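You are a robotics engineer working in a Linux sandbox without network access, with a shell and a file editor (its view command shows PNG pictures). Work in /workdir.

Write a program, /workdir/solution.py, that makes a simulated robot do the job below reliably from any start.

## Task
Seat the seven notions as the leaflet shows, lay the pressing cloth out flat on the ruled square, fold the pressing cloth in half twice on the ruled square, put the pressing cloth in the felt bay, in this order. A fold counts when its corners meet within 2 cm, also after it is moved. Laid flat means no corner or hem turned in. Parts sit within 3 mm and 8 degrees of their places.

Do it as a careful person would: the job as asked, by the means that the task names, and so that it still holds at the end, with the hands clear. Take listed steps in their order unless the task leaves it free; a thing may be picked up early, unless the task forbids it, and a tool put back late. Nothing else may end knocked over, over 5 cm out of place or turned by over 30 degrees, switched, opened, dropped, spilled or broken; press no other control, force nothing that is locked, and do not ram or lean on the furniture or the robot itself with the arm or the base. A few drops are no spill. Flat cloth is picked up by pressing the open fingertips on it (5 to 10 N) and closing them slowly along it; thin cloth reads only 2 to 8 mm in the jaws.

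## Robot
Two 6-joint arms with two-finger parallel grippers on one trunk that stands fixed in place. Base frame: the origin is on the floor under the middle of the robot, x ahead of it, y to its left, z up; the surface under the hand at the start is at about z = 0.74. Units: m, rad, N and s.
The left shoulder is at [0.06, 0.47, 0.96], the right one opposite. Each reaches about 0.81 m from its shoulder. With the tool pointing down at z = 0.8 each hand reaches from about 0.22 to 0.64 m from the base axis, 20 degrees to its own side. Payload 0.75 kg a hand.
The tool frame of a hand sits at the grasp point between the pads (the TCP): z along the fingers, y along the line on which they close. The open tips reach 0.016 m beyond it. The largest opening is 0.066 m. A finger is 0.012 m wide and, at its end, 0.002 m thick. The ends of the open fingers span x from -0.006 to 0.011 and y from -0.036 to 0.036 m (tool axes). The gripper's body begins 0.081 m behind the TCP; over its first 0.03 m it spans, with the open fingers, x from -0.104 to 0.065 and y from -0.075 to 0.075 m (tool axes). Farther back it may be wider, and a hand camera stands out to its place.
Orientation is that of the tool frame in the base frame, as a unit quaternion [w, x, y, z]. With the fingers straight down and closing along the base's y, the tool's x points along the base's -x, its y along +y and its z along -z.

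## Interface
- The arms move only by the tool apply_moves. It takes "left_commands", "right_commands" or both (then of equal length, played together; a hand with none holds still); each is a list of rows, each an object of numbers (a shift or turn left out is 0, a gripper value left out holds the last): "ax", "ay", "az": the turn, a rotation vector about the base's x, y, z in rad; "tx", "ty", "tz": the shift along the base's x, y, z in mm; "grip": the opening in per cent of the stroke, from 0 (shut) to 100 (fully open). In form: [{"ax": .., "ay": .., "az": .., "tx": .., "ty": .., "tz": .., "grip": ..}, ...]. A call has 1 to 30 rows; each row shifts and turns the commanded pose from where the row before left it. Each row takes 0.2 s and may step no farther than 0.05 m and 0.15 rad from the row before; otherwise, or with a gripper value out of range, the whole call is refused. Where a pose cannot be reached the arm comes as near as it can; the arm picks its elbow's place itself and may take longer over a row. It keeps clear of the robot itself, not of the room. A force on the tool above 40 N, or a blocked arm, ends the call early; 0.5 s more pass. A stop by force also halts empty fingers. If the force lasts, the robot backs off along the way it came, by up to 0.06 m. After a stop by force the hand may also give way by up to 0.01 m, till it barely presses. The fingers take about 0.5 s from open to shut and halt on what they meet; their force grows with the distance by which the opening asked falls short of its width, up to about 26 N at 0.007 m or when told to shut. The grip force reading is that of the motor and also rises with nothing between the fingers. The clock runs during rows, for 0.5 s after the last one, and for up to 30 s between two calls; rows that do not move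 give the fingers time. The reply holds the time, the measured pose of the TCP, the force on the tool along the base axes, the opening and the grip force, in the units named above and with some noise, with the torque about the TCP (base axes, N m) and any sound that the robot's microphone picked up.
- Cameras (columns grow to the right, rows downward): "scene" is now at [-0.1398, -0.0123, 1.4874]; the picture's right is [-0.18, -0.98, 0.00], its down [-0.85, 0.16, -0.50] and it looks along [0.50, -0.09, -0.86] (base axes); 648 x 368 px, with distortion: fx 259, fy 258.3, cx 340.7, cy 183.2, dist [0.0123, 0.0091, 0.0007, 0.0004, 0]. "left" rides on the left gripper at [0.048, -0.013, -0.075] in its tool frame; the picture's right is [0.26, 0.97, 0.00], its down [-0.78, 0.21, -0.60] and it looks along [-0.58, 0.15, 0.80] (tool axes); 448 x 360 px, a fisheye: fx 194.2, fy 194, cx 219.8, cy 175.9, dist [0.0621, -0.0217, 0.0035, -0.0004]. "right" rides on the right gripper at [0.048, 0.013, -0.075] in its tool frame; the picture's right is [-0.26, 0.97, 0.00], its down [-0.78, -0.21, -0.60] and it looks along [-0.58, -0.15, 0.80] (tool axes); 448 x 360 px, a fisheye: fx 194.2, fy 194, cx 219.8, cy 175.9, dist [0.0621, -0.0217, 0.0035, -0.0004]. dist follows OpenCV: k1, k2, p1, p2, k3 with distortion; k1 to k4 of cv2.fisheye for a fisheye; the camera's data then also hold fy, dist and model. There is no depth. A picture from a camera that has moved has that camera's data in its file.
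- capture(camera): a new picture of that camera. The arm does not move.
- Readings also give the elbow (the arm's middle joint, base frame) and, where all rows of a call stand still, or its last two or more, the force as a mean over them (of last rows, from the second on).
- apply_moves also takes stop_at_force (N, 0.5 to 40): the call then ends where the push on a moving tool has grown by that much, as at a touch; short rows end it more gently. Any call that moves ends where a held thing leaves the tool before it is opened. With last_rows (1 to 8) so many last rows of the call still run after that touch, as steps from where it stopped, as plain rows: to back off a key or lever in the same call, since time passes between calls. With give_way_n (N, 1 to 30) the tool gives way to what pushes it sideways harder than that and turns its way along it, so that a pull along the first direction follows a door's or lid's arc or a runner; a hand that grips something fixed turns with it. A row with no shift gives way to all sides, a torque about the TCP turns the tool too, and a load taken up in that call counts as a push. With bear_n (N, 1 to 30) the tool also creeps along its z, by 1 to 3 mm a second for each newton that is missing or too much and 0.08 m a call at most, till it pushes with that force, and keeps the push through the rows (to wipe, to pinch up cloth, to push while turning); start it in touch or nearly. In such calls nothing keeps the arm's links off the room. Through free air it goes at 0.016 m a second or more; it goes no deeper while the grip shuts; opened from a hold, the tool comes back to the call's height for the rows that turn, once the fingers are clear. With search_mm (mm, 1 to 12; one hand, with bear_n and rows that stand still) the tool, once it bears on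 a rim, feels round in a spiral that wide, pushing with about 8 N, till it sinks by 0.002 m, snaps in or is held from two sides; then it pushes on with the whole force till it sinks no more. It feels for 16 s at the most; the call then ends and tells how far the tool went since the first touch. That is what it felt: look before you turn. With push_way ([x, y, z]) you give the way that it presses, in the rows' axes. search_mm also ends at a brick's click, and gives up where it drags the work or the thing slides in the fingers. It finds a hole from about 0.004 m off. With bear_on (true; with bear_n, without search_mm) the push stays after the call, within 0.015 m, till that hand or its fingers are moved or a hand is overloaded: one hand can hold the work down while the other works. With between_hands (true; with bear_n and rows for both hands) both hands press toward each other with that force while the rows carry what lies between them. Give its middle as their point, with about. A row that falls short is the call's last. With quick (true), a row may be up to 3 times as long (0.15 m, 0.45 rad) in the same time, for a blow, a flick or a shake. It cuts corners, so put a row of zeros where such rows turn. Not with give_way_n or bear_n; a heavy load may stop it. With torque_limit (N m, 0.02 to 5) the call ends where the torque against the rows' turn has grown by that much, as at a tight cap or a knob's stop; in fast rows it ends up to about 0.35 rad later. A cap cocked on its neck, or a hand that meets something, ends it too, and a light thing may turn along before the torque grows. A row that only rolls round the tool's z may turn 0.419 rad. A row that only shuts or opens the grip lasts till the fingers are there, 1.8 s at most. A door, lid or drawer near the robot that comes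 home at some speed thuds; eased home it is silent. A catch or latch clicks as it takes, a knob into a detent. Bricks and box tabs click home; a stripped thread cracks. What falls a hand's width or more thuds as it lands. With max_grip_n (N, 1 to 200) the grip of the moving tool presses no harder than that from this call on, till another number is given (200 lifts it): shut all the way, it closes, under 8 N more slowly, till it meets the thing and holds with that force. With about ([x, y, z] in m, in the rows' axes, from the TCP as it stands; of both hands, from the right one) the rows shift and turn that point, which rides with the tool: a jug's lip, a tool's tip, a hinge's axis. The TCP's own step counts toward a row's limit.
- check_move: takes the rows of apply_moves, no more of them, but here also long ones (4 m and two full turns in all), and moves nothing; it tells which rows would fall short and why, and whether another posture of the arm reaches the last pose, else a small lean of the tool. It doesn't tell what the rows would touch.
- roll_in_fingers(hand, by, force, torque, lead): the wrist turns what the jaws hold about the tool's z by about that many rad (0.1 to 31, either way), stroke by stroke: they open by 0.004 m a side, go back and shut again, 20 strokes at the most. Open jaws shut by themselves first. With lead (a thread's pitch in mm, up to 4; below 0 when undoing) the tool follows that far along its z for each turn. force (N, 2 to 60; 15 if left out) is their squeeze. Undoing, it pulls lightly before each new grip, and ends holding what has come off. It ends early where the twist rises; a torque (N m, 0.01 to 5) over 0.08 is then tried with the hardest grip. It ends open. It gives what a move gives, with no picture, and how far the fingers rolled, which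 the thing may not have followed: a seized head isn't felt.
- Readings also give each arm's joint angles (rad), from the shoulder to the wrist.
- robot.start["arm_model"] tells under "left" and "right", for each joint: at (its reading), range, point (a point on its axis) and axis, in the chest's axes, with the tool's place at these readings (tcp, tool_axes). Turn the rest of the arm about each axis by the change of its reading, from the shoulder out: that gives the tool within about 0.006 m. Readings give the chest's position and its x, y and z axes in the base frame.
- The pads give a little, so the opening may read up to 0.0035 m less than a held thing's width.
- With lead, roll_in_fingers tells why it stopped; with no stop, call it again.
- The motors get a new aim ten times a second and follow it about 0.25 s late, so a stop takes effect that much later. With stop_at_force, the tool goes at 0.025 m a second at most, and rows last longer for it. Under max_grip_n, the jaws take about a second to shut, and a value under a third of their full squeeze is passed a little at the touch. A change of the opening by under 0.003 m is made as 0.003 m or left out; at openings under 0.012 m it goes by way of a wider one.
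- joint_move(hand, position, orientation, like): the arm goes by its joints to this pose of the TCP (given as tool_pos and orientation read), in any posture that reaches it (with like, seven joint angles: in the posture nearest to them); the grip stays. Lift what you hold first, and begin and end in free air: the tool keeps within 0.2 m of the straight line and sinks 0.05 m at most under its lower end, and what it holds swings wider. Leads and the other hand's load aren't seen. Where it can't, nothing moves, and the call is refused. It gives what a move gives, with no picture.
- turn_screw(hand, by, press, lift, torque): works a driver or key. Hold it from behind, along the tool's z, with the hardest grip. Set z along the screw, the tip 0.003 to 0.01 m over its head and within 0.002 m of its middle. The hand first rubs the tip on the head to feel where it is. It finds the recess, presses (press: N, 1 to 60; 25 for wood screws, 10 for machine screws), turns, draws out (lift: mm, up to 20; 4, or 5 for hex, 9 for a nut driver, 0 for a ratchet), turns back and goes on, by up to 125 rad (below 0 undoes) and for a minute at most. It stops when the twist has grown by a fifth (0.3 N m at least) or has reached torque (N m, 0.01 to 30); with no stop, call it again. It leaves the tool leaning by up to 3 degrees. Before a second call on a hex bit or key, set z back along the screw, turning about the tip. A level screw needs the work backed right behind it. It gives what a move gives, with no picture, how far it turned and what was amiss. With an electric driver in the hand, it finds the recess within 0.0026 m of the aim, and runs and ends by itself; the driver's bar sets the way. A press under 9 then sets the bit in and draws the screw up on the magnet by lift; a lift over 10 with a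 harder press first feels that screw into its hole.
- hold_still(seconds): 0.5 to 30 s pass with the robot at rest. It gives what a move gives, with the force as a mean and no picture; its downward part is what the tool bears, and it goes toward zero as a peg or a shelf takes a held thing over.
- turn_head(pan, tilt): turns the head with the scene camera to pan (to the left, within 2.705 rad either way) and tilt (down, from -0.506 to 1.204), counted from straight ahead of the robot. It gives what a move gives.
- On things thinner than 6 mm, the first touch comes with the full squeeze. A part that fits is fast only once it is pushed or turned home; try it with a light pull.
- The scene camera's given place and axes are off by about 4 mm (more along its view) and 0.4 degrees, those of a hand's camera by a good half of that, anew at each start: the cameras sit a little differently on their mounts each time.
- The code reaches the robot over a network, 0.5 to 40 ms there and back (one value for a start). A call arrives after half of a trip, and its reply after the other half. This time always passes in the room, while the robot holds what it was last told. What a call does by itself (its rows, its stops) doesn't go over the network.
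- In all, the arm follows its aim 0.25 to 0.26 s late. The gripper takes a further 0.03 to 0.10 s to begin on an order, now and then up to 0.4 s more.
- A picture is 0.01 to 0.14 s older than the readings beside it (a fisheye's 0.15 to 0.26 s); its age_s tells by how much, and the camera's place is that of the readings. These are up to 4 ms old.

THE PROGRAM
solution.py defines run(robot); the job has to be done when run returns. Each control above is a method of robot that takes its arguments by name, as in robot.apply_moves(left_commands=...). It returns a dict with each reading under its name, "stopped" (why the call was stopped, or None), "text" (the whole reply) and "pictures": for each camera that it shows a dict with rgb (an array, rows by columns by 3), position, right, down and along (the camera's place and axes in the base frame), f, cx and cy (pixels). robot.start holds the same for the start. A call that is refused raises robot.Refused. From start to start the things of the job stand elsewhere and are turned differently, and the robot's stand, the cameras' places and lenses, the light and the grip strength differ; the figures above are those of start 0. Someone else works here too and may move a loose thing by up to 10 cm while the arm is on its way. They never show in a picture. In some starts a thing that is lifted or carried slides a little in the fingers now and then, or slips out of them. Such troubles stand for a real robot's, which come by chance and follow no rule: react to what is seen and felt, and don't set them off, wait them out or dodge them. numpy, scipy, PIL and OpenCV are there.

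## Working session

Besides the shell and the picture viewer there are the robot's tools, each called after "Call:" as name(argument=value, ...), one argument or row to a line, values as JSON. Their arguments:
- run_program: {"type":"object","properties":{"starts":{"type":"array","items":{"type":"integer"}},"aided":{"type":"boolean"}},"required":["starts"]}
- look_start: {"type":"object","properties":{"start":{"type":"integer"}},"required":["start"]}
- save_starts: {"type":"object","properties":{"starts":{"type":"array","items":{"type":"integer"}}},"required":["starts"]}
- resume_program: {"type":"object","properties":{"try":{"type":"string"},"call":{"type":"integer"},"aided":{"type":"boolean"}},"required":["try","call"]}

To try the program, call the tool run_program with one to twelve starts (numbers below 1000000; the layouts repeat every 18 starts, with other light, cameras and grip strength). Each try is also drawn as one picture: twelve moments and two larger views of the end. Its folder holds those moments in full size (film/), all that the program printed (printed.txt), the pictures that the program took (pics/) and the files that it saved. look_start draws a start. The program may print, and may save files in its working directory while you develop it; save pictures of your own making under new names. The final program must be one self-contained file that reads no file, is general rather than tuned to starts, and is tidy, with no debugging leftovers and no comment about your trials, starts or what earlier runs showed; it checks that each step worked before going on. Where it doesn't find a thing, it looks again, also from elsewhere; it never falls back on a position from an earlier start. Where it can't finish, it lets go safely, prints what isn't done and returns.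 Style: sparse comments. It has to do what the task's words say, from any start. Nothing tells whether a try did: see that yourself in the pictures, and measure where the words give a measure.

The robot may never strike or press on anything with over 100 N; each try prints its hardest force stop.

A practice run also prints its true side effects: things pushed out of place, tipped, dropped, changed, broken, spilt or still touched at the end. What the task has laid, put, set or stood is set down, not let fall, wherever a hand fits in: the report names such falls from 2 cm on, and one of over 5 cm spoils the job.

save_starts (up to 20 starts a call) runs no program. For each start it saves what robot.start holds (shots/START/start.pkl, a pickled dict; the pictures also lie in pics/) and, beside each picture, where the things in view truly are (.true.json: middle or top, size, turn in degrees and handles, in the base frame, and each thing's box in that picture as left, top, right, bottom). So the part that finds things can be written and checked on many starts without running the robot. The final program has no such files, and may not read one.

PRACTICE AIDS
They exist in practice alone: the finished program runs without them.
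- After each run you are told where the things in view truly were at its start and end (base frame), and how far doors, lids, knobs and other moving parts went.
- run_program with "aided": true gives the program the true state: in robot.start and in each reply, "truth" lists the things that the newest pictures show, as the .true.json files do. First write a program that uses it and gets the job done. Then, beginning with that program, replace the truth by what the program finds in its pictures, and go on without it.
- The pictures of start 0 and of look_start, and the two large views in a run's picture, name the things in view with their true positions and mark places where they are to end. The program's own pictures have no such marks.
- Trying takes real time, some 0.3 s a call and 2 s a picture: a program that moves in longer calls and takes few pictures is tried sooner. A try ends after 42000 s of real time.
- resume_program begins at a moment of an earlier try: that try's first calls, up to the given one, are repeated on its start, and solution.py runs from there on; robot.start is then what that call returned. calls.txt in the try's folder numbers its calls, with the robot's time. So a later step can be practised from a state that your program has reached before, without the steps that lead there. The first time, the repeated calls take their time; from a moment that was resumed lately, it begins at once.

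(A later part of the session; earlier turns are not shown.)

```bash
cd /workdir && cat t_gap.py && python3 t_gap.py 198 199 200 201 202 | cut -c1-220; cat common.py devhook.py | head -150
```

```text
import re,glob,sys,numpy as np,itertools
np.set_printoptions(precision=1,suppress=True,linewidth=200)
A={}
for r in sys.argv[1].split(','):
  for f in sorted(glob.glob(f'runs/{r}_start*/log.txt')):
    L=open(f).read().split('\n'); rows=[]
    for i,l in enumerate(L):
        m=re.match(r'== call (\d+) t \S+ (turn|f2|q|stowed)$',l)
        if m and '[[' in L[i+1]:
            T=np.array(eval(L[i+1].split(' top')[0]),float); rows.append((m[2],T))
    if not rows or rows[-1][0]!='stowed': continue
    k=max(i for i,x in enumerate(rows) if x[0]=='f2'); tu=[x for x in rows[:k] if x[0]=='turn'][-1][1]; rows=rows[k:]
    st={'f2':rows[0][1],'taut':rows[1][1],'slid':rows[-2][1],'bay':rows[-1][1]}
    out=f'{f[5:8]}/{f[14:-8]:3} f1 {(tu[1]-tu[0])[:2]} {(tu[2]-tu[3])[:2]}'
    for n,T in st.items():
        D=T[1:]-T[0]
        if n in('slid','bay'): D=np.c_[D[:,1],-D[:,0],D[:,2]]
        g=max(np.linalg.norm(a-b) for a,b in itertools.combinations(T,2))
        A.setdefault(n,[]).append(np.r_[D.ravel(),g]); out+=f' |{n} '+' '.join(','.join(str(int(x)) for x in d) for d in D)+f' ={g:.0f}'
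    print(re.sub(r' +',' ',out.replace('.','')))
for n,a in A.items(): print(n,np.mean(a,0),np.std(a,0))
198/57 f1 [-3 7] [-4 0] |f2 -6,5,-6 -3,12,-1 -1,1,1 =12 |taut -6,5,-4 0,9,11 -1,0,1 =17 |slid -8,4,-4 1,8,0 -1,0,0 =11 |bay -9,5,-4 -8,7,0 -9,3,-1 =11
198/58 f1 [0 8] [-5 -1] |f2 -4,5,0 -5,11,12 -5,6,4 =17 |taut -6,5,0 -8,3,12 -7,6,4 =15 |slid -6,4,0 -6,2,4 -6,4,3 =8 |bay -8,5,0 -10,5,6 -9,9,4 =13
198/59 f1 [-3 6] [-2 3] |f2 -6,5,0 -6,5,5 1,1,3 =9 |taut -7,5,0 -1,-2,2 3,-3,1 =13 |slid -7,5,0 -1,0,4 3,-4,1 =13 |bay -9,5,0 -17,-2,3 -8,-1,3 =17
198/61 f1 [1 2] [-1 -5] |f2 -4,-1,-7 -5,4,5 -3,4,1 =13 |taut -5,1,-4 -1,-6,4 -2,0,4 =11 |slid -5,1,-4 -1,-3,2 -2,0,2 =8 |bay -6,2,-5 -12,-1,1 -10,4,1 =12
198/66 f1 [-6 5] [-6 0] |f2 -8,3,-4 -6,9,18 -7,-3,1 =23 |taut -8,3,-2 -5,5,19 -4,-5,1 =21 |slid -8,3,-3 -12,0,17 -6,-5,0 =21 |bay -9,4,-6 -18,6,13 -14,0,-2 =23
198/67 f1 [-4 -1] [-12 16] |f2 -3,1,0 4,16,0 -9,1,6 =21 |taut -5,1,-1 7,5,5 -14,1,6 =21 |slid -5,1,0 3,8,2 -12,5,3 =15 |bay -4,2,0 0,7,3 -13,9,3 =16
198/68 f1 [-2 5] [-1 -2] |f2 -3,3,0 6,19,1 10,9,1 =20 |taut -4,4,0 13,8,0 10,6,0 =17 |slid -6,4,0 11,9,1 9,6,0 =18 |bay 12,8,0 1,-4,2 10,1,1 =16
198/70 f1 [2 5] [3 1] |f2 1,4,-3 3,9,0 5,8,-2 =10 |taut 1,6,-2 5,3,0 6,5,-1 =8 |slid 1,5,-2 5,4,1 6,4,0 =7 |bay 4,6,-2 -2,-2,2 9,2,-1 =12
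198/74 f1 [-8 4] [-6 1] |f2 -7,2,-5 5,9,-2 5,7,-3 =14 |taut -8,3,-3 4,5,-1 4,7,-1 =13 |slid -8,3,-4 6,6,-1 5,6,-2 =15 |bay -4,3,-5 3,10,-2 6,9,-4 =12
f2 [-4.4  3.  -2.8 -0.8 10.4  4.2 -0.4  3.8  1.3 15.5] [2.5 1.9 2.7 4.8 4.5 6.4 5.9 3.8 2.6 4.6]
taut [-5.3  3.7 -1.8  1.6  3.3  5.8 -0.6  1.9  1.7 15.2] [2.6 1.7 1.5 6.  4.4 6.4 6.9 4.1 2.3 4.3]
slid [-5.8  3.3 -1.9  0.7  3.8  3.3 -0.4  1.8  0.8 12.9] [2.7 1.4 1.8 6.4 4.  5.1 6.4 4.  1.5 4.5]
bay [-3.7  4.4 -2.4 -7.   2.9  3.1 -4.2  4.   0.4 14.8] [6.8 1.8 2.4 7.4 4.8 4.1 9.1 3.8 2.5 3.6]
BRIEF2=[]
import sys
_scene=Rig.scene; _lom=look_on_mat
def _tag(): 
    f=sys._getframe(2)
    f=f.f_back if f.f_code.co_name=='close_map' else f
    return f.f_code.co_name+'<'+f.f_back.f_code.co_name
def _s(rig):
    v=_scene(rig); keep('scene '+_tag(),v); return v
Rig.scene=_s
def look_on_mat(rig,arm):
    v=_lom(rig,arm); keep(arm.name[0].upper()+' '+_tag(),v,sure=v.sure); return v
def DEV(tag,cams=''):
    keep(tag,_scene(RIG)); t=SPY.truth.get('pressing cloth')
    for a in RIG.arms:
        if a.name[0] in cams: keep(a.name[0].upper()+' '+tag,RIG.look(a))
    if t: print(SPY.n,tag,(1e3*(np.array(t['own_corners'])-SPY.truth['ruled square']['top'])).round().astype(int).tolist(),t['lies_open'],t['top_z'],[a.width for a in RIG.arms])
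def resume(robot):
    rig=Rig(robot); k=min(STATES_AT,key=lambda c:abs(c-robot.start['clock'])); restore(rig,STATES_AT[k]); print('state at',k,robot.start['clock']); BRIEF2.append(f"dt {robot.start['clock']-k:.1f}"); _scene(rig)
    return rig,rig.left,rig.right
def begin(robot):
    rig=Rig(robot); L,R=rig.arms
    rig.park(L,R); calibrate_scene(rig); calibrate_arm(rig,R); rig.park(R); calibrate_arm(rig,L); mark(rig,'calibrated')
    return rig,L,R
real_run=run
def run(robot): devrun(robot,body)
_pinch=pinch; PICS=False
def pinch(rig,poses,*a,**k):
    r=_pinch(rig,poses,*a,**k)
    for arm,pose in poses.items():
        y,l=yaw_and_lean(pose.R)
        print(SPY.n,'pinch',arm.name,(1e3*rig.mat.local(pose([0,0,TIP]))).round(),'yaw',round(np.degrees(y)),'lean',round(np.degrees(length(l))),'drift',(1e3*(arm.pose.p-pose.p)).round(),'w',arm.width,r)
        if PICS: keep(arm.name[0].upper()+' pinched',rig.look(arm))
    return r
def tip_pose(arm,p,yaw=None,margin=0.0):
    lean=arm.lean_to_reach(p+UP*TIP,REACH-margin)
    R=tool_axes(arm.outward(p) if yaw is None else yaw,lean)
    return Pose(p-R@[0.001,0,TIP]+UP*0.005*np.sin(length(lean)),R)
def put(rig,arm,pose,load,width=0.0):
    rig.move({arm:[arm.pose.shifted(UP*np.clip(0.82-arm.pose.p[2],0,1)),pose.shifted(UP*0.06),pose.shifted(UP*0.025)]},0.03,{arm:width})
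    rig.settle({arm:pose.shifted(UP*0.025)},0.002,3)
    rig.play({arm:[pose.shifted(UP*z) for z in (0.018,0.01,0.004,0.001,0,0)]},loads=np.array([0,0,0,0,0.5,1])*load)
def closeup(rig,arm,p,tag):
    pose=arm.over(at_height(p,0.82)-0.02*heading(arm.outward(p)))
    rig.go(arm,[arm.pose.shifted(UP*np.clip(0.82-arm.pose.p[2],0,1)),pose],width=OPENING,within=0.01); v=look_on_mat(rig,arm); LOG[-1]['tag']=tag; LOG[-1]['spot']=p
    t=SPY.truth['pressing cloth']; C=(1e3*(np.array(t['own_corners'])-SPY.truth['ruled square']['top'])).round().astype(int)
    print(SPY.n,tag,C[np.argmin(length(C-1e3*rig.mat.local(p)))].tolist(),t['lies_open'])
def wipe(rig,arm,a,b,load,width=0.0,yaw=None):
    put(rig,arm,tip_pose(arm,a,yaw),load,width)
    n=int(length(b-a)/0.006)
    ok=rig.play({arm:[tip_pose(arm,p,yaw) for p in np.linspace(a,b,n)]},loads=load)
    rig.move({arm:arm.pose.shifted(UP*0.05)},0.02)
def flick(rig,arm,a,out,yaw,load=4):
    put(rig,arm,tip_pose(arm,a,yaw),load,0.014)
    w=np.linspace(0.014,0.066,12)
    rig.play({arm:[tip_pose(arm,a+out*(x-0.014)/2,yaw) for x in w]},{arm:w},loads=load)
    rig.move({arm:arm.pose.shifted(UP*0.05)},0.02)
def own(rig,i=None):
    C=np.array(SPY.truth['pressing cloth']['own_corners'])-SPY.truth['ruled square']['top']+rig.mat.p
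    return C if i is None else C[i]
def sides(rig):
    C=own(rig); return (1e3*length((C-np.roll(C,-1,0))[:,:2])).round().tolist()
WATCH=set()
def watch(name,cams=''):
    f=globals()[name]
    def g(*a,**k):
        r=f(*a,**k); DEV('mid '+name,cams)
        print('      tips',[(1e3*RIG.mat.local(tip_of(x))).round().astype(int).tolist() for x in RIG.arms]); return r
    globals()[name]=g
def loud_tips():
    def t(s,c,w):
        r=_tip(s,c,w)
        if s.view.fisheye: print('   tip',None if r is None else (1e3*s.mat.local(r)[:2]).round().tolist(),s.view.sure)
        return r
    ClothMap.tip=t
def gaps(rig):
    C=own(rig); print('gaps',{f'{i}{j}':(round(1e3*length((C[i]-C[j])[:2])),round(1e3*length(C[i]-C[j]))) for i,j in itertools.combinations(range(4),2) if length(C[i]-C[j])<0.12})
def mm(p): return (1e3*RIG.mat.local(p)).round().astype(int).tolist()
def loud_loads():
    f=Rig.play
    def g(s,paths,grips=None,loads=0.0,**k):
        r=f(s,paths,grips,loads,**k)
        if np.any(loads):
            print('   load',[(a.name[0],mm(P[0]([0,0,TIP])),mm(P[-1]([0,0,TIP])),(1e3*(tip_of(a)-P[-1]([0,0,TIP]))).round(1).tolist(),a.force.tolist()) for a,P in paths.items()])
        return r
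    Rig.play=g
def watchm(cls,name,cams=''):
    f=getattr(cls,name)
    def g(*a,**k):
        r=f(*a,**k); DEV('mid '+name,cams)
        print('      tips',[mm(tip_of(x)) for x in RIG.arms],r); return r
    setattr(cls,name,g)
_sq=ClothMap.square_corner
def loud_square():
    def t(s,*a):
        r=_sq(s,*a)
        if s.view.fisheye: print('   square',mm(a[0].p)[:2],None if r is None else (mm(r.p)[:2],mm(r.tip)[:2]),s.view.sure)
        return r
    ClothMap.square_corner=t
def loud_crease(rig,c,tag):
    print('  ',tag,[mm(p)[:2] for p in c.ends.values()],[(int(np.degrees(yaw_and_lean(p.R)[0])),int(np.degrees(length(yaw_and_lean(p.R)[1])))) for p in c.poses.values()])
    hover(rig,c.poses); [look_on_mat(rig,a) for a in rig.arms]
    c.take(); DEV('shut'); c.hang(); DEV('hanging'); keep('held',rig.look(rig.right)); c.lay(); rig.park(*rig.arms); DEV('laid'); gaps(rig); mark(rig,tag)
def brief(tag):
    v=_scene(RIG); keep(tag,v); C=(1e3*(np.array(SPY.truth['pressing cloth']['own_corners'])-SPY.truth['ruled square']['top'])).round().astype(int)
    print(SPY.n,tag,C.tolist(),'top z',round(1e3*(SPY.truth['pressing cloth']['top_z']-TABLE)),[round(1e3*a.width,1) for a in RIG.arms])
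def side_look(rig,p,tag='held side'):
    R=rig.right; Rr=tool_axes(np.pi/2,[0,0.55]); pose=Pose(at_height(p,TABLE+0.02)-[0,0.03,0]-Rr@[0,0,TIP],Rr)
    rig.go(R,[R.pose.shifted(UP*np.clip(0.84-R.pose.p[2],0,1)),pose.shifted(UP*0.06),pose],width=OPENING,within=0.01); keep(tag,rig.look(R))
def tell(tag,sort=False):
    T=(1e3*RIG.mat.local(own(RIG))).round().astype(int); g=[int(length(a-b)) for a,b in itertools.combinations(T,2) if length(a-b)<110]
    BRIEF.append(f"{SPY.n} {tag} {str(T.tolist()).replace(' ','')} top {round(1e3*(SPY.truth['pressing cloth']['top_z']-TABLE))} w {[round(1e3*a.width,1) for a in RIG.arms]} gap {g if len(g)<3 else max(g)}")
def reset_strip(rig,home,ahead):
    L,R=rig.arms; left=np.cross(UP,ahead)
    for _ in range(2):
        T=own(rig); far,near=T[:2],T[2:]
        if far[0]@ahead<near[0]@ahead: far,near=near,far
        if min(length(T[0]-T[3]),length(T[1]-T[2]))>0.294: return
        f=far[np.argmin(far@ahead)]; n=near[np.argmax(near@ahead)]
        paths={}
        for arm,p,s in ((R,f,1),(L,n,-1)):
            off=-s*0.025*ahead+0.03*left
            paths[arm]=[fingertip(arm,at_height(q,TABLE)) for q in np.linspace(p+off,home+s*0.156*ahead+off,10)]
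        hover(rig,{a:p[0] for a,p in paths.items()},0.0); draw_along(rig,paths)
import pickle, traceback, time
np.set_printoptions(precision=4,suppress=True,linewidth=170)
LOG=[]; RIG=None
_init=Rig.__init__
def _spy_init(s,r):
    global RIG
    _init(s,r); RIG=s
Rig.__init__=_spy_init
class Spy:
    def __init__(s,r): s.r=r; s.start=r.start; s.Refused=r.Refused; s.n=0; s.truth={}; s.note(r.start); s.clock=0
    def note(s,rep):
        for t in rep.get('truth',None) or []: s.truth[t['name']]=t
    def __getattr__(s,k):
        f=getattr(s.r,k)
        def g(**kw):
            rep=f(**kw); s.n+=1; s.note(rep); s.clock=rep.get('clock',s.clock)
            if k!='check_move' and (rep['stopped'] or 'out of reach' in rep['text']):
                print('   [call',s.n,'stop]',rep['stopped'],[l[:150] for l in rep['text'].split('\n') if 'out of reach' in l])
            if 'sound' in rep['text'] or 'heard' in rep['text']: print('   [call',s.n,']',[l[:150] for l in rep['text'].split('\n') if 'sound' in l or 'heard' in l])
            return rep
        return g
def keep(tag,view,**extra):
    v=copy.copy(view); d=dict(tag=tag,scale=0.85,mat=None if RIG is None or RIG.mat is None else (RIG.mat.p,RIG.mat.R),call=SPY.n,jpg=cv2.imencode('.png',np.clip(v.rgb*0.85,0,255).round().astype(np.uint8))[1].tobytes(),p=v.pose.p,R=v.pose.R,focal=v.focal,centre=v.centre,dist=v.dist,fisheye=v.fisheye,truth=copy.deepcopy(SPY.truth),**extra)
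    if hasattr(v,'mount'): d['mount']=(v.mount.p,v.mount.R); d['opening']=v.opening
    LOG.append(d)
def state(rig):
```

```bash
cd /workdir && python3 t_gap.py 199,200,201,202 | cut -c1-220; cat t_turn.py; python3 t_turn.py 198,202 | cut -c1-200; sed -n 1,200p devhook.py | tail -32
```

```text
202/144 f1 [-5 4] [-3 -3] |f2 -7,3,-5 -9,10,1 -6,4,1 =13 |taut -7,4,-3 -7,7,1 -6,3,1 =10 |slid -6,6,-3 -4,11,1 -6,5,1 =12 |bay -9,4,-4 -12,8,1 -9,6,0 =14
202/150 f1 [-6 5] [-10 -11] |f2 -6,6,0 3,3,21 2,-1,7 =23 |taut -6,6,-1 7,-5,8 2,-1,6 =19 |slid -6,5,0 -3,-7,9 -4,-3,7 =15 |bay -5,5,0 -17,-1,15 -9,1,7 =23
202/151 f1 [2 4] [-2 1] |f2 -2,3,-8 -5,7,1 -4,-5,2 =13 |taut -4,3,-2 -1,2,3 -3,-6,0 =9 |slid -4,4,-2 -1,4,4 -4,-6,1 =11 |bay -3,4,-5 -14,-4,0 -4,-5,0 =15
202/65 f1 [ 7 -1] [-2 -5] |f2 0,3,-9 3,0,7 4,1,6 =17 |taut -3,4,0 5,-9,6 4,-10,6 =17 |slid -3,3,0 5,-9,6 4,-11,6 =17 |bay 15,10,-3 4,-16,3 2,-16,2 =29
202/66 f1 [-5 4] [-9 3] |f2 -6,2,0 8,8,3 4,-1,5 =16 |taut -7,2,0 7,6,2 3,-2,3 =15 |slid -6,3,0 4,3,3 2,-4,3 =11 |bay -7,3,0 -9,4,4 -9,-1,3 =11
202/69 f1 [-1 5] [0 2] |f2 -1,3,-2 11,16,0 14,15,-2 =21 |taut -2,4,-1 17,8,0 17,10,-1 =20 |slid -2,4,0 18,5,1 18,4,0 =20 |bay -8,4,0 8,-5,1 17,0,0 =25
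f2 [-3.7  3.3 -4.   1.8  7.3  5.5  2.3  2.2  3.2 17. ] [2.7 1.2 3.6 6.9 5.1 7.3 6.5 6.3 3.1 3.7]
taut [-4.8  3.8 -1.2  4.7  1.5  3.3  2.8 -1.   2.5 15. ] [2.  1.2 1.1 7.4 6.4 2.8 7.2 6.4 2.8 4.2]
slid [-4.5  4.2 -0.8  3.2  1.2  4.   1.7 -2.5  3.  14.3] [1.6 1.1 1.2 7.4 7.  2.8 8.1 5.6 2.6 3.4]
bay [-2.8  5.  -2.  -6.7 -2.3  4.  -2.  -2.5  2.  19.5] [8.2 2.3 2.1 9.3 7.6 5.1 9.4 6.8 2.5 6.7]
import re,glob,sys,numpy as np,pickle,itertools
np.set_printoptions(precision=0,suppress=True,linewidth=200)
MX={0:(400,-80),1:(400,-130),2:(450,-130),3:(400,-180),4:(450,-130),5:(400,-80),6:(400,-80),7:(400,-80),8:(400,-180),11:(500,-80),12:(400,-180),15:(400,-180)}
for f in sorted(glob.glob('runs/*_start*/log.txt')):
    if int(f[5:8]) not in eval(sys.argv[1]): continue
    t=open(f).read()
    for m in re.finditer(r'turn\n\s+(\[\[.*\]\]).*\n\s+area \S+ \S+ (\d+) (.*)\n',t):
        C=np.array([c[0] for c in eval(m[3])]); d=C[2]+C[3]-C[0]-C[1]; T=np.array(eval(m[1]))
        rest=t[m.end():]; l=re.search(r'landing (\(.*\)) (\[.*\])\n(?:.*call.*\n)*\d+ second_fold True.*\n.*f2\n\s+(\[\[.*\]\])',rest); x=''
        if l:
            tips,ends,TL=map(np.array,eval(l[1])); F=np.array(eval(l[3]))
            x=f'tipR-c3 {tips[1,:2]-TL[3,:2]} c0-end {TL[0,:2]-ends[1]} c0 moved {F[0,:2]-TL[0,:2]} c3-end {F[3,:2]-ends[1]} c3-c0 {F[3,:2]-F[0,:2]} L{ends[0,0]-ends[1,0]},{tips[0,0]-tips[1,0]}'
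        print(re.sub(' +',' ',f'{f[5:8]}/{f[14:-8]} {MX.get(int(f[14:-8])%18)} ang {np.degrees(np.arctan2(d[1],d[0])):.0f} mid {C.mean(0).astype(int)} x {C[:,0]} {x}').replace('[ ','['))
198/57 (400, -180) ang 1 mid [6 43] x [-147 -134 160 148] tipR-c3 [19 14] c0-end [17 -17] c0 moved [2 1] c3-end [18 -15] c3-c0 [-1 1] L-13,-9
198/58 (450, -130) ang 1 mid [-14 42] x [-170 -158 141 130] tipR-c3 [17 11] c0-end [19 -20] c0 moved [4 4] c3-end [18 -10] c3-c0 [-5 6] L-9,-10
198/59 (400, -80) ang 0 mid [15 40] x [-143 -123 174 153] tipR-c3 [19 16] c0-end [19 -21] c0 moved [2 1] c3-end [22 -19] c3-c0 [1 1] L-18,-11
198/61 (400, -80) ang -0 mid [26 39] x [-135 -117 179 177] tipR-c3 [24 -1] c0-end [25 -13] c0 moved [5 1] c3-end [27 -8] c3-c0 [-3 4] L8,-10
198/66 (400, -180) ang -1 mid [17 39] x [-138 -128 171 163] tipR-c3 [14 21] c0-end [20 -24] c0 moved [4 3] c3-end [17 -24] c3-c0 [-7 -3] L-10,-7
198/67 None ang -0 mid [11 43] x [-135 -140 162 157] tipR-c3 [22 14] c0-end [19 -12] c0 moved [1 -1] c3-end [11 -12] c3-c0 [-9 1] L-19,-2
198/68 None ang 4 mid [-2 50] x [-153 -136 162 116] tipR-c3 [20 16] c0-end [14 -22] c0 moved [0 1] c3-end [24 -12] c3-c0 [10 9] L-38,-17
198/70 None ang 1 mid [14 43] x [-144 -127 173 154] tipR-c3 [19 10] c0-end [15 -15] c0 moved [0 0] c3-end [20 -7] c3-c0 [5 8] L-22,-9
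198/71 None ang -2 mid [24 41] x [-137 -120 177 179] tipR-c3 [22 9] c0-end [18 -17] c0 moved [2 0] c3-end [27 -13] c3-c0 [7 4] L13,-6
198/74 (450, -130) ang 2 mid [-14 43] x [-167 -156 148 117] tipR-c3 [17 15] c0-end [15 -23] c0 moved [0 1] c3-end [20 -15] c3-c0 [5 7] L-27,-9
202/144 (400, -80) ang 1 mid [3 42] x [-151 -138 153 148] tipR-c3 [25 10] c0-end [26 -18] c0 moved [4 3] c3-end [24 -11] c3-c0 [-6 4] L-4,-4
202/147 (400, -180) ang 7 mid [8 54] x [-149 -124 179 126] 
202/150 (400, -80) ang 1 mid [4 46] x [-149 -137 159 146] tipR-c3 [3 18] c0-end [9 -22] c0 moved [-1 -2] c3-end [10 -25] c3-c0 [2 -1] L-31,-5
202/151 (400, -80) ang 1 mid [12 42] x [-144 -129 170 154] tipR-c3 [14 20] c0-end [16 -25] c0 moved [3 2] c3-end [15 -28] c3-c0 [-4 -5] L-15,-6
202/65 (500, -80) ang -0 mid [-14 42] x [-175 -157 144 132] tipR-c3 [24 17] c0-end [20 -10] c0 moved [6 -3] c3-end [30 -12] c3-c0 [4 1] L-12,-15
202/66 (400, -180) ang 0 mid [15 42] x [-137 -131 169 161] tipR-c3 [15 18] c0-end [14 -21] c0 moved [2 5] c3-end [20 -17] c3-c0 [4 -1] L-18,-3
202/69 (400, -180) ang 7 mid [18 53] x [-137 -110 182 137] tipR-c3 [19 14] c0-end [3 -24] c0 moved [3 2] c3-end [20 -7] c3-c0 [14 15] L-52,-13
            return rep
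        return g
def keep(tag,view,**extra):
    v=copy.copy(view); d=dict(tag=tag,scale=0.85,mat=None if RIG is None or RIG.mat is None else (RIG.mat.p,RIG.mat.R),call=SPY.n,jpg=cv2.imencode('.png',np.clip(v.rgb*0.85,0,255).round().astype(np.uint8))[1].tobytes(),p=v.pose.p,R=v.pose.R,focal=v.focal,centre=v.centre,dist=v.dist,fisheye=v.fisheye,truth=copy.deepcopy(SPY.truth),**extra)
    if hasattr(v,'mount'): d['mount']=(v.mount.p,v.mount.R); d['opening']=v.opening
    LOG.append(d)
def state(rig):
    return dict(clock=SPY.clock,room=(float(rig.cloth_y),tuple(map(float,rig.free))),tray=rig.tray and (rig.tray.p.tolist(),rig.tray.R.tolist()),mat=(rig.mat.p.tolist(),rig.mat.R.tolist()),fix=(rig.scene_fix.p.tolist(),rig.scene_fix.R.tolist()),gains={k:v.tolist() for k,v in rig.gains.items()},arms=[(a.errors.tolist(),a.doubt.tolist(),a.mount_error.tolist()) for a in rig.arms])
def restore(rig,s):
    rig.mat=Pose(*s['mat']); rig.scene_fix=Pose(*s['fix']); rig.gains.update({k:np.array(v) for k,v in s.get('gains',{}).items()})
    for a,(e,d,m) in zip(rig.arms,s['arms']): a.errors=np.array(e); a.doubt=np.array(d); a.mount_error=np.array(m); a.pose=a.true(a.q)
    global NOTIONS
    NOTIONS=[]
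    if s.get('tray'):
        rig.tray=Pose(*s['tray']); NOTIONS=the_notions()
        for n in NOTIONS: n.seated=True; n.pose=rig.tray*Pose(n.seat,np.eye(3))
        if 'room' in s: rig.cloth_y,rig.free=s['room']; rig.fixtures=tray_solids(rig.tray,NOTIONS)+[Solid(rig.mat,[-0.22,rig.free[1]+0.008,0],[0.05,0.5,0.013])]
        else: make_room(rig,NOTIONS)
STATES={}
def mark(rig,tag):
    STATES[SPY.n]=state(rig); print('== call',SPY.n,'t',SPY.clock,tag)
BRIEF=[]
def devrun(robot,body):
    global SPY
    import io, contextlib
    SPY=Spy(robot); out=io.StringIO()
    with contextlib.redirect_stdout(out):
        try: body(SPY)
        except Failed as e: print(traceback.format_exc()[-1500:]); BRIEF.append('FAILED '+str(e))
        except Exception: print(traceback.format_exc()[-2500:]); BRIEF.append(traceback.format_exc()[-700:])
    pickle.dump((LOG,STATES),open('log.pkl','wb')); open('log.txt','w').write(out.getvalue())
    print('\n'.join(BRIEF) if BRIEF else out.getvalue())
```

```bash
cd /workdir && python3 - <<'EOF'
import re
def sub(f,a,b):
    t=open(f).read(); assert t.count(a)==1,(f,a,t.count(a)); open(f,'w').write(t.replace(a,b))
H='src/h_fold.py'; G='src/g_cloth.py'; B='src/b_robot.py'; J='src/i_job.py'
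sub(H,'''        """Draws the strip taut, which tells where it is held, and gives the points at which the fingertips must land."""''','''        """Draws the strip taut and gives the points at which the fingertips must land."""''')
sub(H,'''            overhang = np.clip(CLOTH - 0.002 - (far[arm] + shift - tip) @ ahead, 0.008, 0.035)
            ends[arm] = far[arm] + shift + depth * way - ahead * (overhang - 0.004)
''','''            ends[arm] = far[arm] + shift + depth * way - ahead * self.FROM_END
''')
sub(H,"FROM_END = 0.017\n","FROM_END = 0.0175\n")
sub(B,'''        routes = {}
        for arm in arms:
            rest = arm.over([0.33, arm.side * 0.5, 1.02], 0.0)
            if length(rest.p - arm.pose.p) > 0.03:
                routes[arm] = [arm.pose.shifted(UP * np.clip(0.9 - arm.pose.p[2], 0, 0.2)), rest]
        if routes:
            self.move(routes, step=0.035)
''','''        rests = {arm: arm.over([0.33, arm.side * 0.5, 1.02], 0.0) for arm in arms}
        routes = {arm: [arm.pose.shifted(UP * np.clip(0.9 - arm.pose.p[2], 0, 0.2)), rest]
                  for arm, rest in rests.items() if length(rest.p - arm.pose.p) > 0.03}
        if routes:
            self.move(routes, step=0.035)
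        for arm in routes:
            q = arm.solve(rests[arm], arm.zero)
            if np.abs(q - arm.q).max() > 0.5 and arm.pose.p[2] > 0.88:
                self.unwind(arm, q)

    def unwind(self, arm, q):
        """Takes an arm that has got into another posture back to these joint angles."""
        pose = arm.nominal(q)[0]
        with contextlib.suppress(self.robot.Refused):
            self.take(self.robot.joint_move(hand=arm.name, position=pose.p.tolist(), like=np.insert(q, 2, 0).tolist(),
                                            orientation=np.roll(Rotation.from_matrix(pose.R).as_quat(), 1).tolist()))
''')
sub(G,'''def square_up(rig, cloth):
    """Slides the spread cloth to its place under two fingertips; False if it lies there already."""
    corners = cloth.sheet()
    now = Pose(middle_of(corners), turn(UP * bearing(lengthwise(corners))))
    twist = now.twist_to(cloth_place(rig))
    if length(twist[:2]) < (0.025 if cloth.enclosed > 0.93 else 0.01) and abs(twist[5]) < 0.12:
        return False
    draw_along(rig, {arm: [fingertip(arm, now.nudged(1.1 * t * twist)([0, arm.side * (0.115 + min(0.004, 0.02 * t)), 0]))
                           for t in np.linspace(0, 1, 20)] for arm in rig.arms})
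    return True
''','''def square_up(rig, cloth, place, spots, within, angle):
    """Slides flat cloth to its place under two fingertips at these spots of it; False if it lies there already."""
    corners = cloth.sheet()
    now = Pose(middle_of(corners), turn(UP * bearing(lengthwise(corners))))
    twist = now.twist_to(place)
    if length(twist[:2]) < within and abs(twist[5]) < angle:
        return False
    draw_along(rig, {arm: [fingertip(arm, now.nudged(1.1 * t * twist)(np.r_[spot, 0] * (1 + min(0.035, 0.17 * t))))
                           for t in np.linspace(0, 1, 20)] for arm, spot in zip(rig.arms, spots)})
    return True
''')
sub(G,'''        if slides < 3 and square_up(rig, cloth):''','''        within = 0.025 if cloth.enclosed > 0.93 else 0.01
        if slides < 3 and square_up(rig, cloth, cloth_place(rig), [(0, 0.115), (0, -0.115)], within, 0.12):''')
sub(H,'''def turn_strip(rig, cloth):
    """Turns the once folded cloth a quarter turn under two fingertips, so that its fold lies on the left."""
    corners = cloth.sheet()
    goal = rig.mat([max(0.412 - rig.mat.p[0], -0.015), 0.04 + rig.cloth_y, 0])
    centre = middle_of(corners)
''','''def strip_place(rig):
    return rig.mat * flat_pose(max(0.412 - rig.mat.p[0], -0.015), 0.04 + rig.cloth_y, 0, 0)


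def turn_strip(rig, cloth):
    """Turns the once folded cloth a quarter turn under two fingertips, so that its fold lies on the left."""
    corners = cloth.sheet()
    centre, goal = middle_of(corners), strip_place(rig).p
''')
sub(H,'''    corners = cloth.sheet()
    ahead, too_near = lengthwise(corners), 0.262 - min(corner.p[0] for corner in corners)
    if too_near > 0.014:
        return slide_folded(rig, middle_of(corners) + 0.04 * ahead, middle_of(corners) + (0.05 + too_near) * ahead)
    page = Page(rig, rig.arms, ahead)
''','''    if square_up(rig, cloth, strip_place(rig), [(-0.105, 0.04), (0.105, -0.02)], 0.02, 0.06):
        return True
    corners = cloth.sheet()
    ahead = lengthwise(corners)
    page = Page(rig, rig.arms, ahead)
''')
sub(J,"0.47 * corners[1].p + 0.53 * corners[2].p","0.495 * corners[1].p + 0.505 * corners[2].p")
sub(J,"rig.tray(BAY + [0, y, z])","rig.tray(BAY + [-0.004, y, z])")
EOF
head -20 src/a_geometry.py; grep -n "BAY" src/*.py | head; cat t_swing.py; python3 t_swing.py 198,202 | cut -c1-200
```

```text
"""Seats the notions in the fitting tray, then spreads, folds and stows the pressing cloth."""
import copy
import itertools
import re

import cv2
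import numpy as np
from scipy import ndimage
from scipy.spatial.transform import Rotation

TABLE = 0.74
UP = np.array([0.0, 0.0, 1.0])
DOWN = np.diag([-1.0, 1.0, -1.0])


class Failed(Exception):
    pass


def unit(v):
src/e_tray_sight.py:75:BAY = np.array([0.065, 0.0, 0.0])
src/e_tray_sight.py:76:BAY_SIZE = np.array([0.216, 0.236])
src/e_tray_sight.py:94:        bay = (np.abs((local - BAY)[..., :2]) - BAY_SIZE / 2).max(-1)
src/f_notions.py:13:    x, y = BAY_SIZE / 2
src/f_notions.py:16:    solids = [Solid(tray, BAY + np.r_[low, -BOARD], BAY + np.r_[high, 0.028]) for low, high in walls]
src/g_cloth.py:200:            spots = sorted(checks, key=lambda p: length(p - rig.tray(BAY)))
src/i_job.py:50:        return grip.leaning(arm, rig.tray(BAY + [-0.004, y, z]), 0.76, width)
src/i_job.py:63:    return checks is not None and (np.abs(rig.tray.local(checks) - BAY)[:, :2] < BAY_SIZE / 2).all()
from dev import *
import os
for r in sorted(glob.glob('runs/*_start*')):
    if int(r[5:8]) not in eval(sys.argv[1]): continue
    if 'stowed\n' not in open(r+'/log.txt').read(): continue
    L,S=pickle.load(open(r+'/log.pkl','rb')); d=[d for d in L if 'take_by_fold' in d['tag']][-1]; e=L[-1]
    off=np.array(d['mat'][0])-d['truth']['ruled square']['top']; hand=Pose(d['p'],d['R'])*Pose(*d['mount']).inverse()
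    a,b=d['truth']['pressing cloth'],e['truth']['pressing cloth']
    ang=lambda t:round(np.degrees(bearing(np.mean(t['own_corners'],0)-t['centre']))-45)
    print(r[5:8],r[14:],'grip-centre',round(1e3*(hand([0,0,TIP])-off-a['centre'])[0]),'corner-grip',round(1e3*(np.mean(a['own_corners'],0)+off-hand([0,0,TIP]))[0]),'ang',ang(a),ang(b),'mid',(1e3*(np.array(b['centre'])-e['truth']['felt bay']['top'])).round()[:2],'corner',(1e3*(np.mean(b['own_corners'],0)-e['truth']['felt bay']['top'])).round()[:2],'dx',round(1e3*(b['centre'][0]-a['centre'][0])))
198 57 grip-centre 16 corner-grip 44 ang 9 -9 mid [ 1. 20.] corner [83. 81.] dx 62
198 58 grip-centre 23 corner-grip 29 ang 14 -6 mid [-3. 21.] corner [75. 85.] dx 107
198 59 grip-centre -4 corner-grip 80 ang -3 -5 mid [10.  1.] corner [89. 66.] dx 71
198 61 grip-centre -2 corner-grip 72 ang 0 -7 mid [0. 9.] corner [79. 70.] dx 60
198 66 grip-centre 11 corner-grip 49 ang 7 -6 mid [-3. 19.] corner [75. 82.] dx 58
198 67 grip-centre 8 corner-grip 58 ang 2 -11 mid [-9. 21.] corner [70. 75.] dx 48
198 68 grip-centre 16 corner-grip 43 ang 10 -9 mid [6. 5.] corner [87. 65.] dx 69
198 70 grip-centre -5 corner-grip 82 ang -4 -10 mid [4. 7.] corner [88. 65.] dx 71
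198 74 grip-centre 7 corner-grip 60 ang 3 -5 mid [ 1. 13.] corner [78. 78.] dx 105
202 144 grip-centre -12 corner-grip 96 ang -10 -4 mid [-6.  9.] corner [70. 77.] dx 54
202 150 grip-centre 9 corner-grip 56 ang 5 -10 mid [5. 9.] corner [87. 66.] dx 68
202 151 grip-centre 1 corner-grip 74 ang -1 -4 mid [ 6. -5.] corner [83. 62.] dx 63
202 65 grip-centre 2 corner-grip 66 ang 2 -17 mid [ 11. -10.] corner [98. 36.] dx 155
202 66 grip-centre 0 corner-grip 75 ang -3 -8 mid [-2. 17.] corner [80. 78.] dx 60
202 69 grip-centre -3 corner-grip 79 ang -4 -5 mid [1. 3.] corner [79. 68.] dx 56
```

```bash
cd /workdir && python3 - <<'EOF'
def sub(f,a,b):
    t=open(f).read(); assert t.count(a)==1,(f,a,t.count(a)); open(f,'w').write(t.replace(a,b))
sub('src/a_geometry.py','import copy\n','import contextlib\nimport copy\n')
sub('src/h_fold.py','''    if square_up(rig, cloth, strip_place(rig), [(-0.105, 0.04), (0.105, -0.02)], 0.02, 0.06):
        return True
''','''    for _ in range(2):
        if square_up(rig, cloth, strip_place(rig), [(-0.105, 0.04), (0.105, -0.02)], 0.02, 0.06):
            cloth = survey(rig)
            if not lies_as(cloth, TURNED_STRIP):
                return False
''')
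EOF
cat > sub.py <<'EOF'
def sub(f,a,b):
    f={'A':'src/a_geometry.py','B':'src/b_robot.py','C':'src/c_mat.py','D':'src/d_cloth_sight.py','E':'src/e_tray_sight.py','S':'src/f_notion_sight.py','F':'src/f_notions.py','G':'src/g_cloth.py','H':'src/h_fold.py','J':'src/i_job.py'}.get(f,f)
    t=open(f).read(); assert t.count(a)==1,(f,a,t.count(a)); open(f,'w').write(t.replace(a,b))
EOF
cat by.py; python3 by.py 202 4; sed -n 70,126p src/e_tray_sight.py
```

```text
from dev import *
# by.py RUNS cols : before and after stowing
ims=[]; px=230
for r in sys.argv[1].split(','):
    V=[v for v in views(r) if not v.fisheye]
    for v in V[-2:]:
        c=tpos(v,'pressing cloth'); plan=Plan(c[0]+np.array([-0.125,0.125]),c[1]+np.array([-0.125,0.125]),0.25/px,c[2])
        im=np.ascontiguousarray(np.clip(plan.draw(v)*0.9,0,255).astype(np.uint8))
        C=np.array(v.truth['pressing cloth']['own_corners'])+v.mat.p-v.truth['ruled square']['top']
        for k,c in enumerate(plan.index(C)): cv2.circle(im,tuple(int(x) for x in c.round()),2,[(255,0,0),(255,160,0),(0,0,255),(0,0,0)][k],1)
        ims.append(label(np.ascontiguousarray(im[::-1,::-1]),f'{r[:3]}/{r[9:]} {v.call}'))
show('a',montage(ims,int(sys.argv[2]),1.0))
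TRAY_MARKS = [((-0.088, y), Turned((19, 0), (19, 0.2))) for y in (0.09, 0.03, -0.03)] + [
    ((-0.088, -0.09), Turned((6.2, 0), (6.2, 11))), ((-0.147, 0.08), Turned((27.8, 0), (27.8, 7))),
    ((-0.147, -0.005), Turned((24.1, 0), (24.1, 8))), ((-0.147, -0.085), Turned((12.9, 0), (12.9, 22.5)))]
TRAY_EDGE = np.array([[-0.052, 0.125, 0], [-0.18, 0.125, 0], [-0.18, -0.125, 0], [-0.052, -0.125, 0]])
TRAY_LINES = joined([segment(a, b, 20) for a, b in zip(TRAY_EDGE, TRAY_EDGE[1:])] + [circle([-0.147, -0.085, 0.022], 0.0088, 20)])
BAY = np.array([0.065, 0.0, 0.0])
BAY_SIZE = np.array([0.216, 0.236])


def search_tray(view, clear):
    """The place where the wooden board and the felt bay fit the picture best."""
    plan = Plan((0.05, 0.9), (-0.85, 0.0), 0.003, TABLE + BOARD)
    r, g, b = np.moveaxis(plan.draw(view, blur(view.rgb, 0.6)), -1, 0)
    seen, level = plan.draw(view, clear), (r + g + b) / 3 + 10
    wood = (soft_step((np.minimum(r, 1.15 * g) - b) / level - 0.15, 0.05) * (r > 0.97 * g) * (1.6 * g > r) - 0.5) * seen
    felt = (soft_step((g - r) / level - 0.3, 0.05) * (g > b) - 0.5) * seen
    stencil = Plan((-0.24, 0.241), (-0.24, 0.241), plan.cell, 0)
    best = (0, None)
    for yaw in np.radians(np.arange(-30, 31, 2)):
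        local = flat_pose(0, 0, yaw, 0).local(stencil.points)
        board = (np.abs(local[..., :2] - [-0.115, 0]) - [0.065, 0.125]).max(-1)
        board = np.where(board < 0, 1, -1.0 * (board < 0.03) * (local[..., 0] < -0.05))
        for centre, shape in TRAY_MARKS[:3]:
            board[length(local[..., :2] - centre) < shape.radius] = -2
        bay = (np.abs((local - BAY)[..., :2]) - BAY_SIZE / 2).max(-1)
        bay = np.where(bay < 0, 0.3, -0.3 * (bay < 0.03))
        rating = sum(cv2.filter2D(a.astype(np.float32), -1, k.astype(np.float32), borderType=0) for a, k in ((wood, board), (felt, bay)))
        _, top, _, place = cv2.minMaxLoc(rating)
        if top > best[0]:
            best = (top, flat_pose(*plan.point(place)[:2], yaw, plan.z))
    return best[1]


def fit_tray(view, clear, tray, spans):
    """The tray's pose as this camera has it, if its seats and edges match."""
    response = edges(view, clear, True)
    curve = joined([shape.outline(tray * flat_pose(*centre, 0, 0), view.pose.p) for centre, shape in TRAY_MARKS]
                   + [(tray(TRAY_LINES[0]), TRAY_LINES[1] @ tray.R.T)])
    fit = fit_outline(view, curve, tray * flat_pose(-0.11, 0, 0, 0), response, [0.01, 0.01, 0.003, 0.01, 0.01, 0.05], spans, 0.05)
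    fit.pose = fit.change * tray
    shown = (sample(clear, view.project(fit.change(curve[0]))) > 0.5).sum()
    fit.near = (np.abs(fit.miss) < 0.6 + 0.0009 * view.focal[0] / length(curve[0] - view.pose.p)).sum()
    fit.sure, fit.shown = fit.near > max(40, 0.5 * shown), shown
    return fit


def see_tray(view, tray, hidden=()):
    """Looks for the tray where it was, then anywhere; None if it is not seen."""
    clear = in_clear(view, hidden)
    fit = None if tray is None else fit_tray(view, clear, tray, [5, 3, 2, 2])
    if fit is None or not fit.sure:
        guess = search_tray(view, clear)
        if guess is None:
            return None
        fits = [fit_tray(view, clear, guess.shifted(shift), [8, 5, 3, 2]) for shift in lattice(*[[-0.006, 0, 0.006]] * 2, [0])]
        fit = fit_tray(view, clear, max(fits, key=lambda fit: fit.near).pose, [2, 2])
    return fit.pose if fit.sure else None
```

View /workdir/view/a.png

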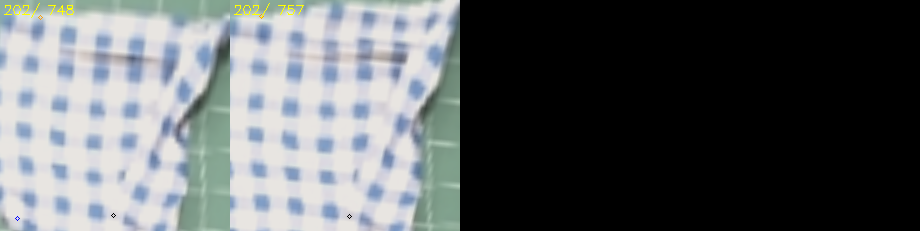

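```bash
cd /workdir && python3 by.py 202_start150,198_start66,202_start144,202_start65 4
```

```text
(no output)
```

View /workdir/view/a.png

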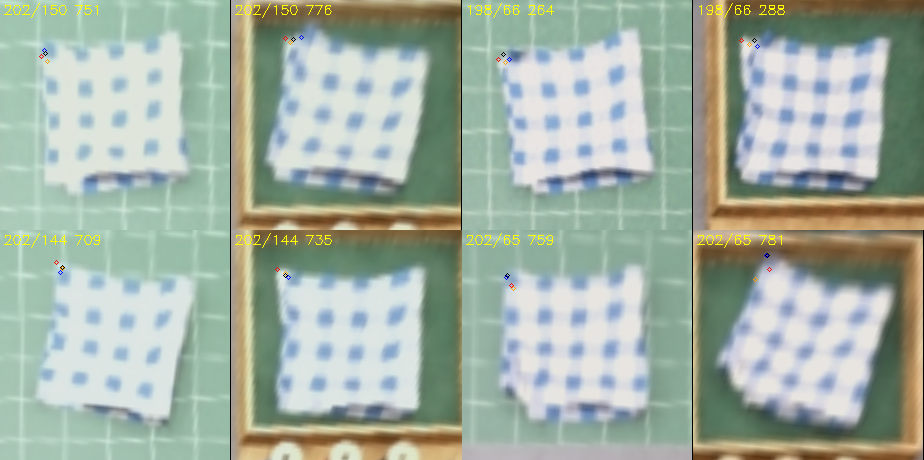

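```bash
cd /workdir && grep -n "BOARD =" src/*.py; grep -A1 "stowed" runs/202_start{150,144,66}/log.txt; grep -B0 -A1 " q$" runs/202_start150/log.txt; python3 - <<'EOF'
import pickle
L,S=pickle.load(open('runs/202_start150/log.pkl','rb')); t=L[-1]['truth']; print(t['felt bay'],t['ruled square'],t['pressing cloth'])
EOF
sed -n 100,144p src/c_mat.py; grep -n "def find_tray" -A22 src/f_notions.py;  grep -n "def make_room" -A22 src/f_notions.py
```

```text
src/e_tray_sight.py:1:BOARD = 0.008
runs/202_start150/log.txt:== call 776 t 1256.6 stowed
runs/202_start150/log.txt-    [[162, -261, 9], [157, -266, 9], [163, -278, 24], [161, -270, 16]] top 25 [22]
--
runs/202_start144/log.txt:== call 735 t 1168.8 stowed
runs/202_start144/log.txt-    [[147, -252, 13], [143, -261, 9], [139, -264, 14], [141, -261, 13]] top 25 [14]
--
runs/202_start66/log.txt:== call 759 t 1180.7 stowed
runs/202_start66/log.txt-    [[155, -252, 9], [152, -259, 9], [151, -261, 13], [156, -261, 12]] top 26 [10]
== call 678 t 1090.4 q
    [[150, -37, 1], [144, -31, 0], [157, -42, 9], [152, -38, 7]] top 25 [19]
--
== call 692 t 1119.5 q
    [[114, 63, 1], [105, 61, 1], [120, 66, 10], [116, 64, 8]] top 20 [18]
--
== call 703 t 1141.2 q
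    [[77, 115, 1], [73, 107, 1], [79, 121, 11], [78, 117, 8]] top 19 [18]
--
== call 729 t 1177.1 q
    [[76, 126, 1], [71, 119, 1], [77, 132, 11], [76, 128, 8]] top 19 [17]
--
== call 751 t 1211.9 q
    [[74, 137, 1], [69, 131, 1], [81, 134, 10], [77, 133, 8]] top 16 [15]
{'name': 'felt bay', 'top': [0.474, -0.415, 0.748], 'size': [0.236, 0.216], 'yaw': -90.0} {'name': 'ruled square', 'top': [0.4, -0.08, 0.74], 'size': [0.38, 0.36], 'yaw': -90.0} {'name': 'pressing cloth', 'centre': [0.479, -0.406, 0.751], 'corners': [[0.394, -0.463, 0.75], [0.536, -0.497, 0.749], [0.562, -0.341, 0.749], [0.424, -0.317, 0.755]], 'top_z': 0.765, 'own_corners': [[0.562, -0.341, 0.749], [0.557, -0.346, 0.749], [0.563, -0.358, 0.764], [0.561, -0.35, 0.756]], 'lies_open': 0.28}

def white_balance(view, mat):
    cells = (np.array(list(itertools.product(range(-4, 4), repeat=2))) + 0.5) / 8
    uv = view.project(mat(np.c_[cells * MAT, np.zeros(len(cells))]))
    colour = np.median(sample(view.rgb, uv)[sample(view.green, uv) > 0.9], 0)
    return MAT_COLOUR * colour[1] / colour


def calibrate_scene(rig):
    for pan, tilt in ((-0.1, 0.9), (-0.25, 1.0), (0.1, 1.0), (-0.1, 0.75)):
        rig.take(rig.robot.turn_head(pan=pan, tilt=tilt))
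        rig.pause()
        view = rig.scene()
        rig.mat = find_mat(view)
        if rig.mat is not None:
            fit = fit_on_mat(view, rig.mat, view.pose.p, [0.005, 0.005, 0.008] + [0.007] * 3, [3, 2, 2])
            rig.scene_fix = fit.view.pose * view.pose.inverse()
            rig.gains["scene"] = white_balance(fit.view, rig.mat)
            return fit.view
    raise Failed("the ruled square was not found")


def calibrate_arm(rig, arm):
    x, y = rig.mat.p[:2]
    near = np.clip(y + arm.side * 0.1, -0.3, 0.04) if arm.side < 0 else max(y + 0.12, 0.0)
    stations = [(x - 0.06, near, 0.97, -0.5), (x - 0.08, near - 0.03 * arm.side, 0.9, 0.0), (x, near, 0.9, -0.9)]
    known = 0
    for *p, swing in stations + [(a, b, c + 0.03, d + 0.3) for a, b, c, d in stations]:
        rig.go(arm, arm.over(p, arm.outward(p) - arm.side * swing), width=OPENING, within=0.02)
        if known:
            known += look_on_mat(rig, arm).sure
        else:
            view = rig.look(arm)
            offset = fingers_offset(view)
            if offset is None:
                continue
            view.mount = view.mount.shifted(-offset)
            fit = first_fit_on_mat(view.placed(arm.pose * view.mount), rig.mat, arm.pose.p)
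            if fit.good.sum() > 150 and length(fit.x[:3]) < 0.028:
                arm.mount_error, known = offset, 1
                arm.learn(fit.x, fit.info)
                rig.gains[arm.name] = white_balance(fit.view, rig.mat)
        if known == 3:
            return
    raise Failed(f"the {arm.name} camera could not be matched to the ruled square")
266:def find_tray(rig, notions):
267-    if rig.right.width < 0.002:
268-        rig.let_go([rig.right], OPENING, 1)
269-    if not any(look_at_tray(rig, notions)[1] for _ in lookouts(rig, rig.right)):
270-        raise Failed("the fitting tray was not found")
271-
272-
273-def off_seat(rig, notion, notions):
274-    """Where the held notion's foot is from its seat and how much it tilts, with the seat's place; None if unseen."""
275-    tray = look_at_tray(rig, notions, notion)[1]
276-    if tray is None:
277-        return None
278-    seat = tray(notion.seat)
279-    return notion.pose.p - seat, length(np.cross(notion.pose.R[:, 2], tray.R[:, 2])), seat
280-
281-
282-def line_up(rig, notion, notions, yaw, aim):
283-    """Brings the held notion to this offset from its seat and gives the seat's place; None if that is not near."""
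284-    for _ in range(4):
285-        seen = off_seat(rig, notion, notions)
286-        if seen is None or length((seen[0] - aim)[:2]) > 0.015:
287-            return None
288-        off, tilt, seat = seen
390:def make_room(rig, notions):
391-    """Notes where the two trays stand, and moves the cloth's place aside if one is on the ruled square."""
392-    left = pink_tray_edge(survey(rig).view, rig.mat)
393-    right = rig.mat.local(rig.tray(lattice([-0.18, 0.18], [0.125], [0])))[:, 1].max()
394-    rig.fixtures = tray_solids(rig.tray, notions) + [Solid(rig.mat, [-0.22, left, 0], [0.05, left + 0.26, 0.013])]
395-    rig.free, middle = (right + 0.01, left - 0.008), (left + right) / 2
396-    rig.cloth_y = np.clip(np.clip(0, min(right + 0.18, middle), max(left - 0.175, middle)), -0.02, 0.035)
```

```bash
cd /workdir && python3 - <<'EOF'
from sub import sub
sub('D','''    def __init__(self, view, mat, cell=0.0015, height=0.001, free=(-1, 1)):''','''    def __init__(self, view, mat, cell=0.0015, height=0.001, free=(-1, 1), size=MAT):''')
sub('D','''(np.abs(local[..., :2]) < MAT / 2 - 0.003)''','''(np.abs(local[..., :2]) < size / 2 - 0.003)''')
sub('J','''def lies_in_bay(rig):''','''def tidy_in_bay(rig):
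    """Strokes the top layers toward the loose corner and presses that down."""
    arm, bay = rig.right, rig.tray * Pose(BAY, np.eye(3))
    corners = ClothMap(survey(rig).view, bay, height=BOARD + 0.004, size=BAY_SIZE).sheet()
    if corners is not None:
        loose, way = at_height(corners[3].p, TABLE + BOARD), unit(corners[3].p - corners[1].p)
        hover(rig, {arm: fingertip(arm, loose - 0.06 * way)}, 0.0)
        brush_corner(rig, lambda p: fingertip(arm, p), loose, way)
        lift(rig, arm)


def lies_in_bay(rig):''')
sub('J','''            lay_in_bay(rig)
''','''            lay_in_bay(rig)
            tidy_in_bay(rig)
''')
t=open('src/h_fold.py').read()
a=t.index('def draw_taut'); b=t.index('def slide_folded')
t=t[:a]+'''def brush_corner(rig, pose_at, corner, way):
    """Strokes the top layer lightly toward a corner, sweeps over its tip and presses that down."""
    def stroke(distances, z, loads):
        return rig.play({rig.right: [pose_at(corner - d * way + UP * z) for d in distances]}, loads=loads)

    if (press(rig, {rig.right: pose_at(corner - 0.06 * way + UP * 0.004)}, {rig.right: 0.0}, 2.0)
            and stroke(np.arange(0.056, 0.034, -0.004), 0.004, 2.0) and stroke(np.arange(0.034, 0.004, -0.003), 0.007, 0.0)):
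        stroke([0.004] * 4, 0.004, [1.0, 3.0, 4.0, 4.0])


def draw_taut(rig, cloth):
    """Holds the folded cloth at its closed corner and brushes the layers toward the loose one."""
    def at(arm, p):
        R = tool_axes(0.0, [0.15, -0.55 * arm.side])
        return Pose(p - R @ [0, 0, TIP], R)

    closed, loose = (at_height(corner.p, TABLE) for corner in cloth.sheet()[::2])
    way = unit(loose - closed)
    hold = at(rig.left, closed + 0.03 * way + UP * 0.004)
    hover(rig, {rig.left: hold, rig.right: at(rig.right, loose - 0.06 * way)}, 0.0)
    if press(rig, {rig.left: hold}, {rig.left: 0.0}, 7.0):
        brush_corner(rig, lambda p: at(rig.right, p), loose, way)
    lift(rig, *rig.arms)


'''+t[b:]
open('src/h_fold.py','w').write(t)
sub('e70.py',"def diags(r,rig,c):\n","def diags(r,rig,c,*a):\n")
sub('e70.py',"def body(robot):","wrap_fn('lay_in_bay',lambda r,*a:(RIG.park(*RIG.arms),RIG.scene(),note('laid')))\ndef body(robot):")
EOF
./p.sh e70.py 198_start66 'Q=dict(first=5,taut=1,k=[-1,0,0])'
```

```text
(no output)
```

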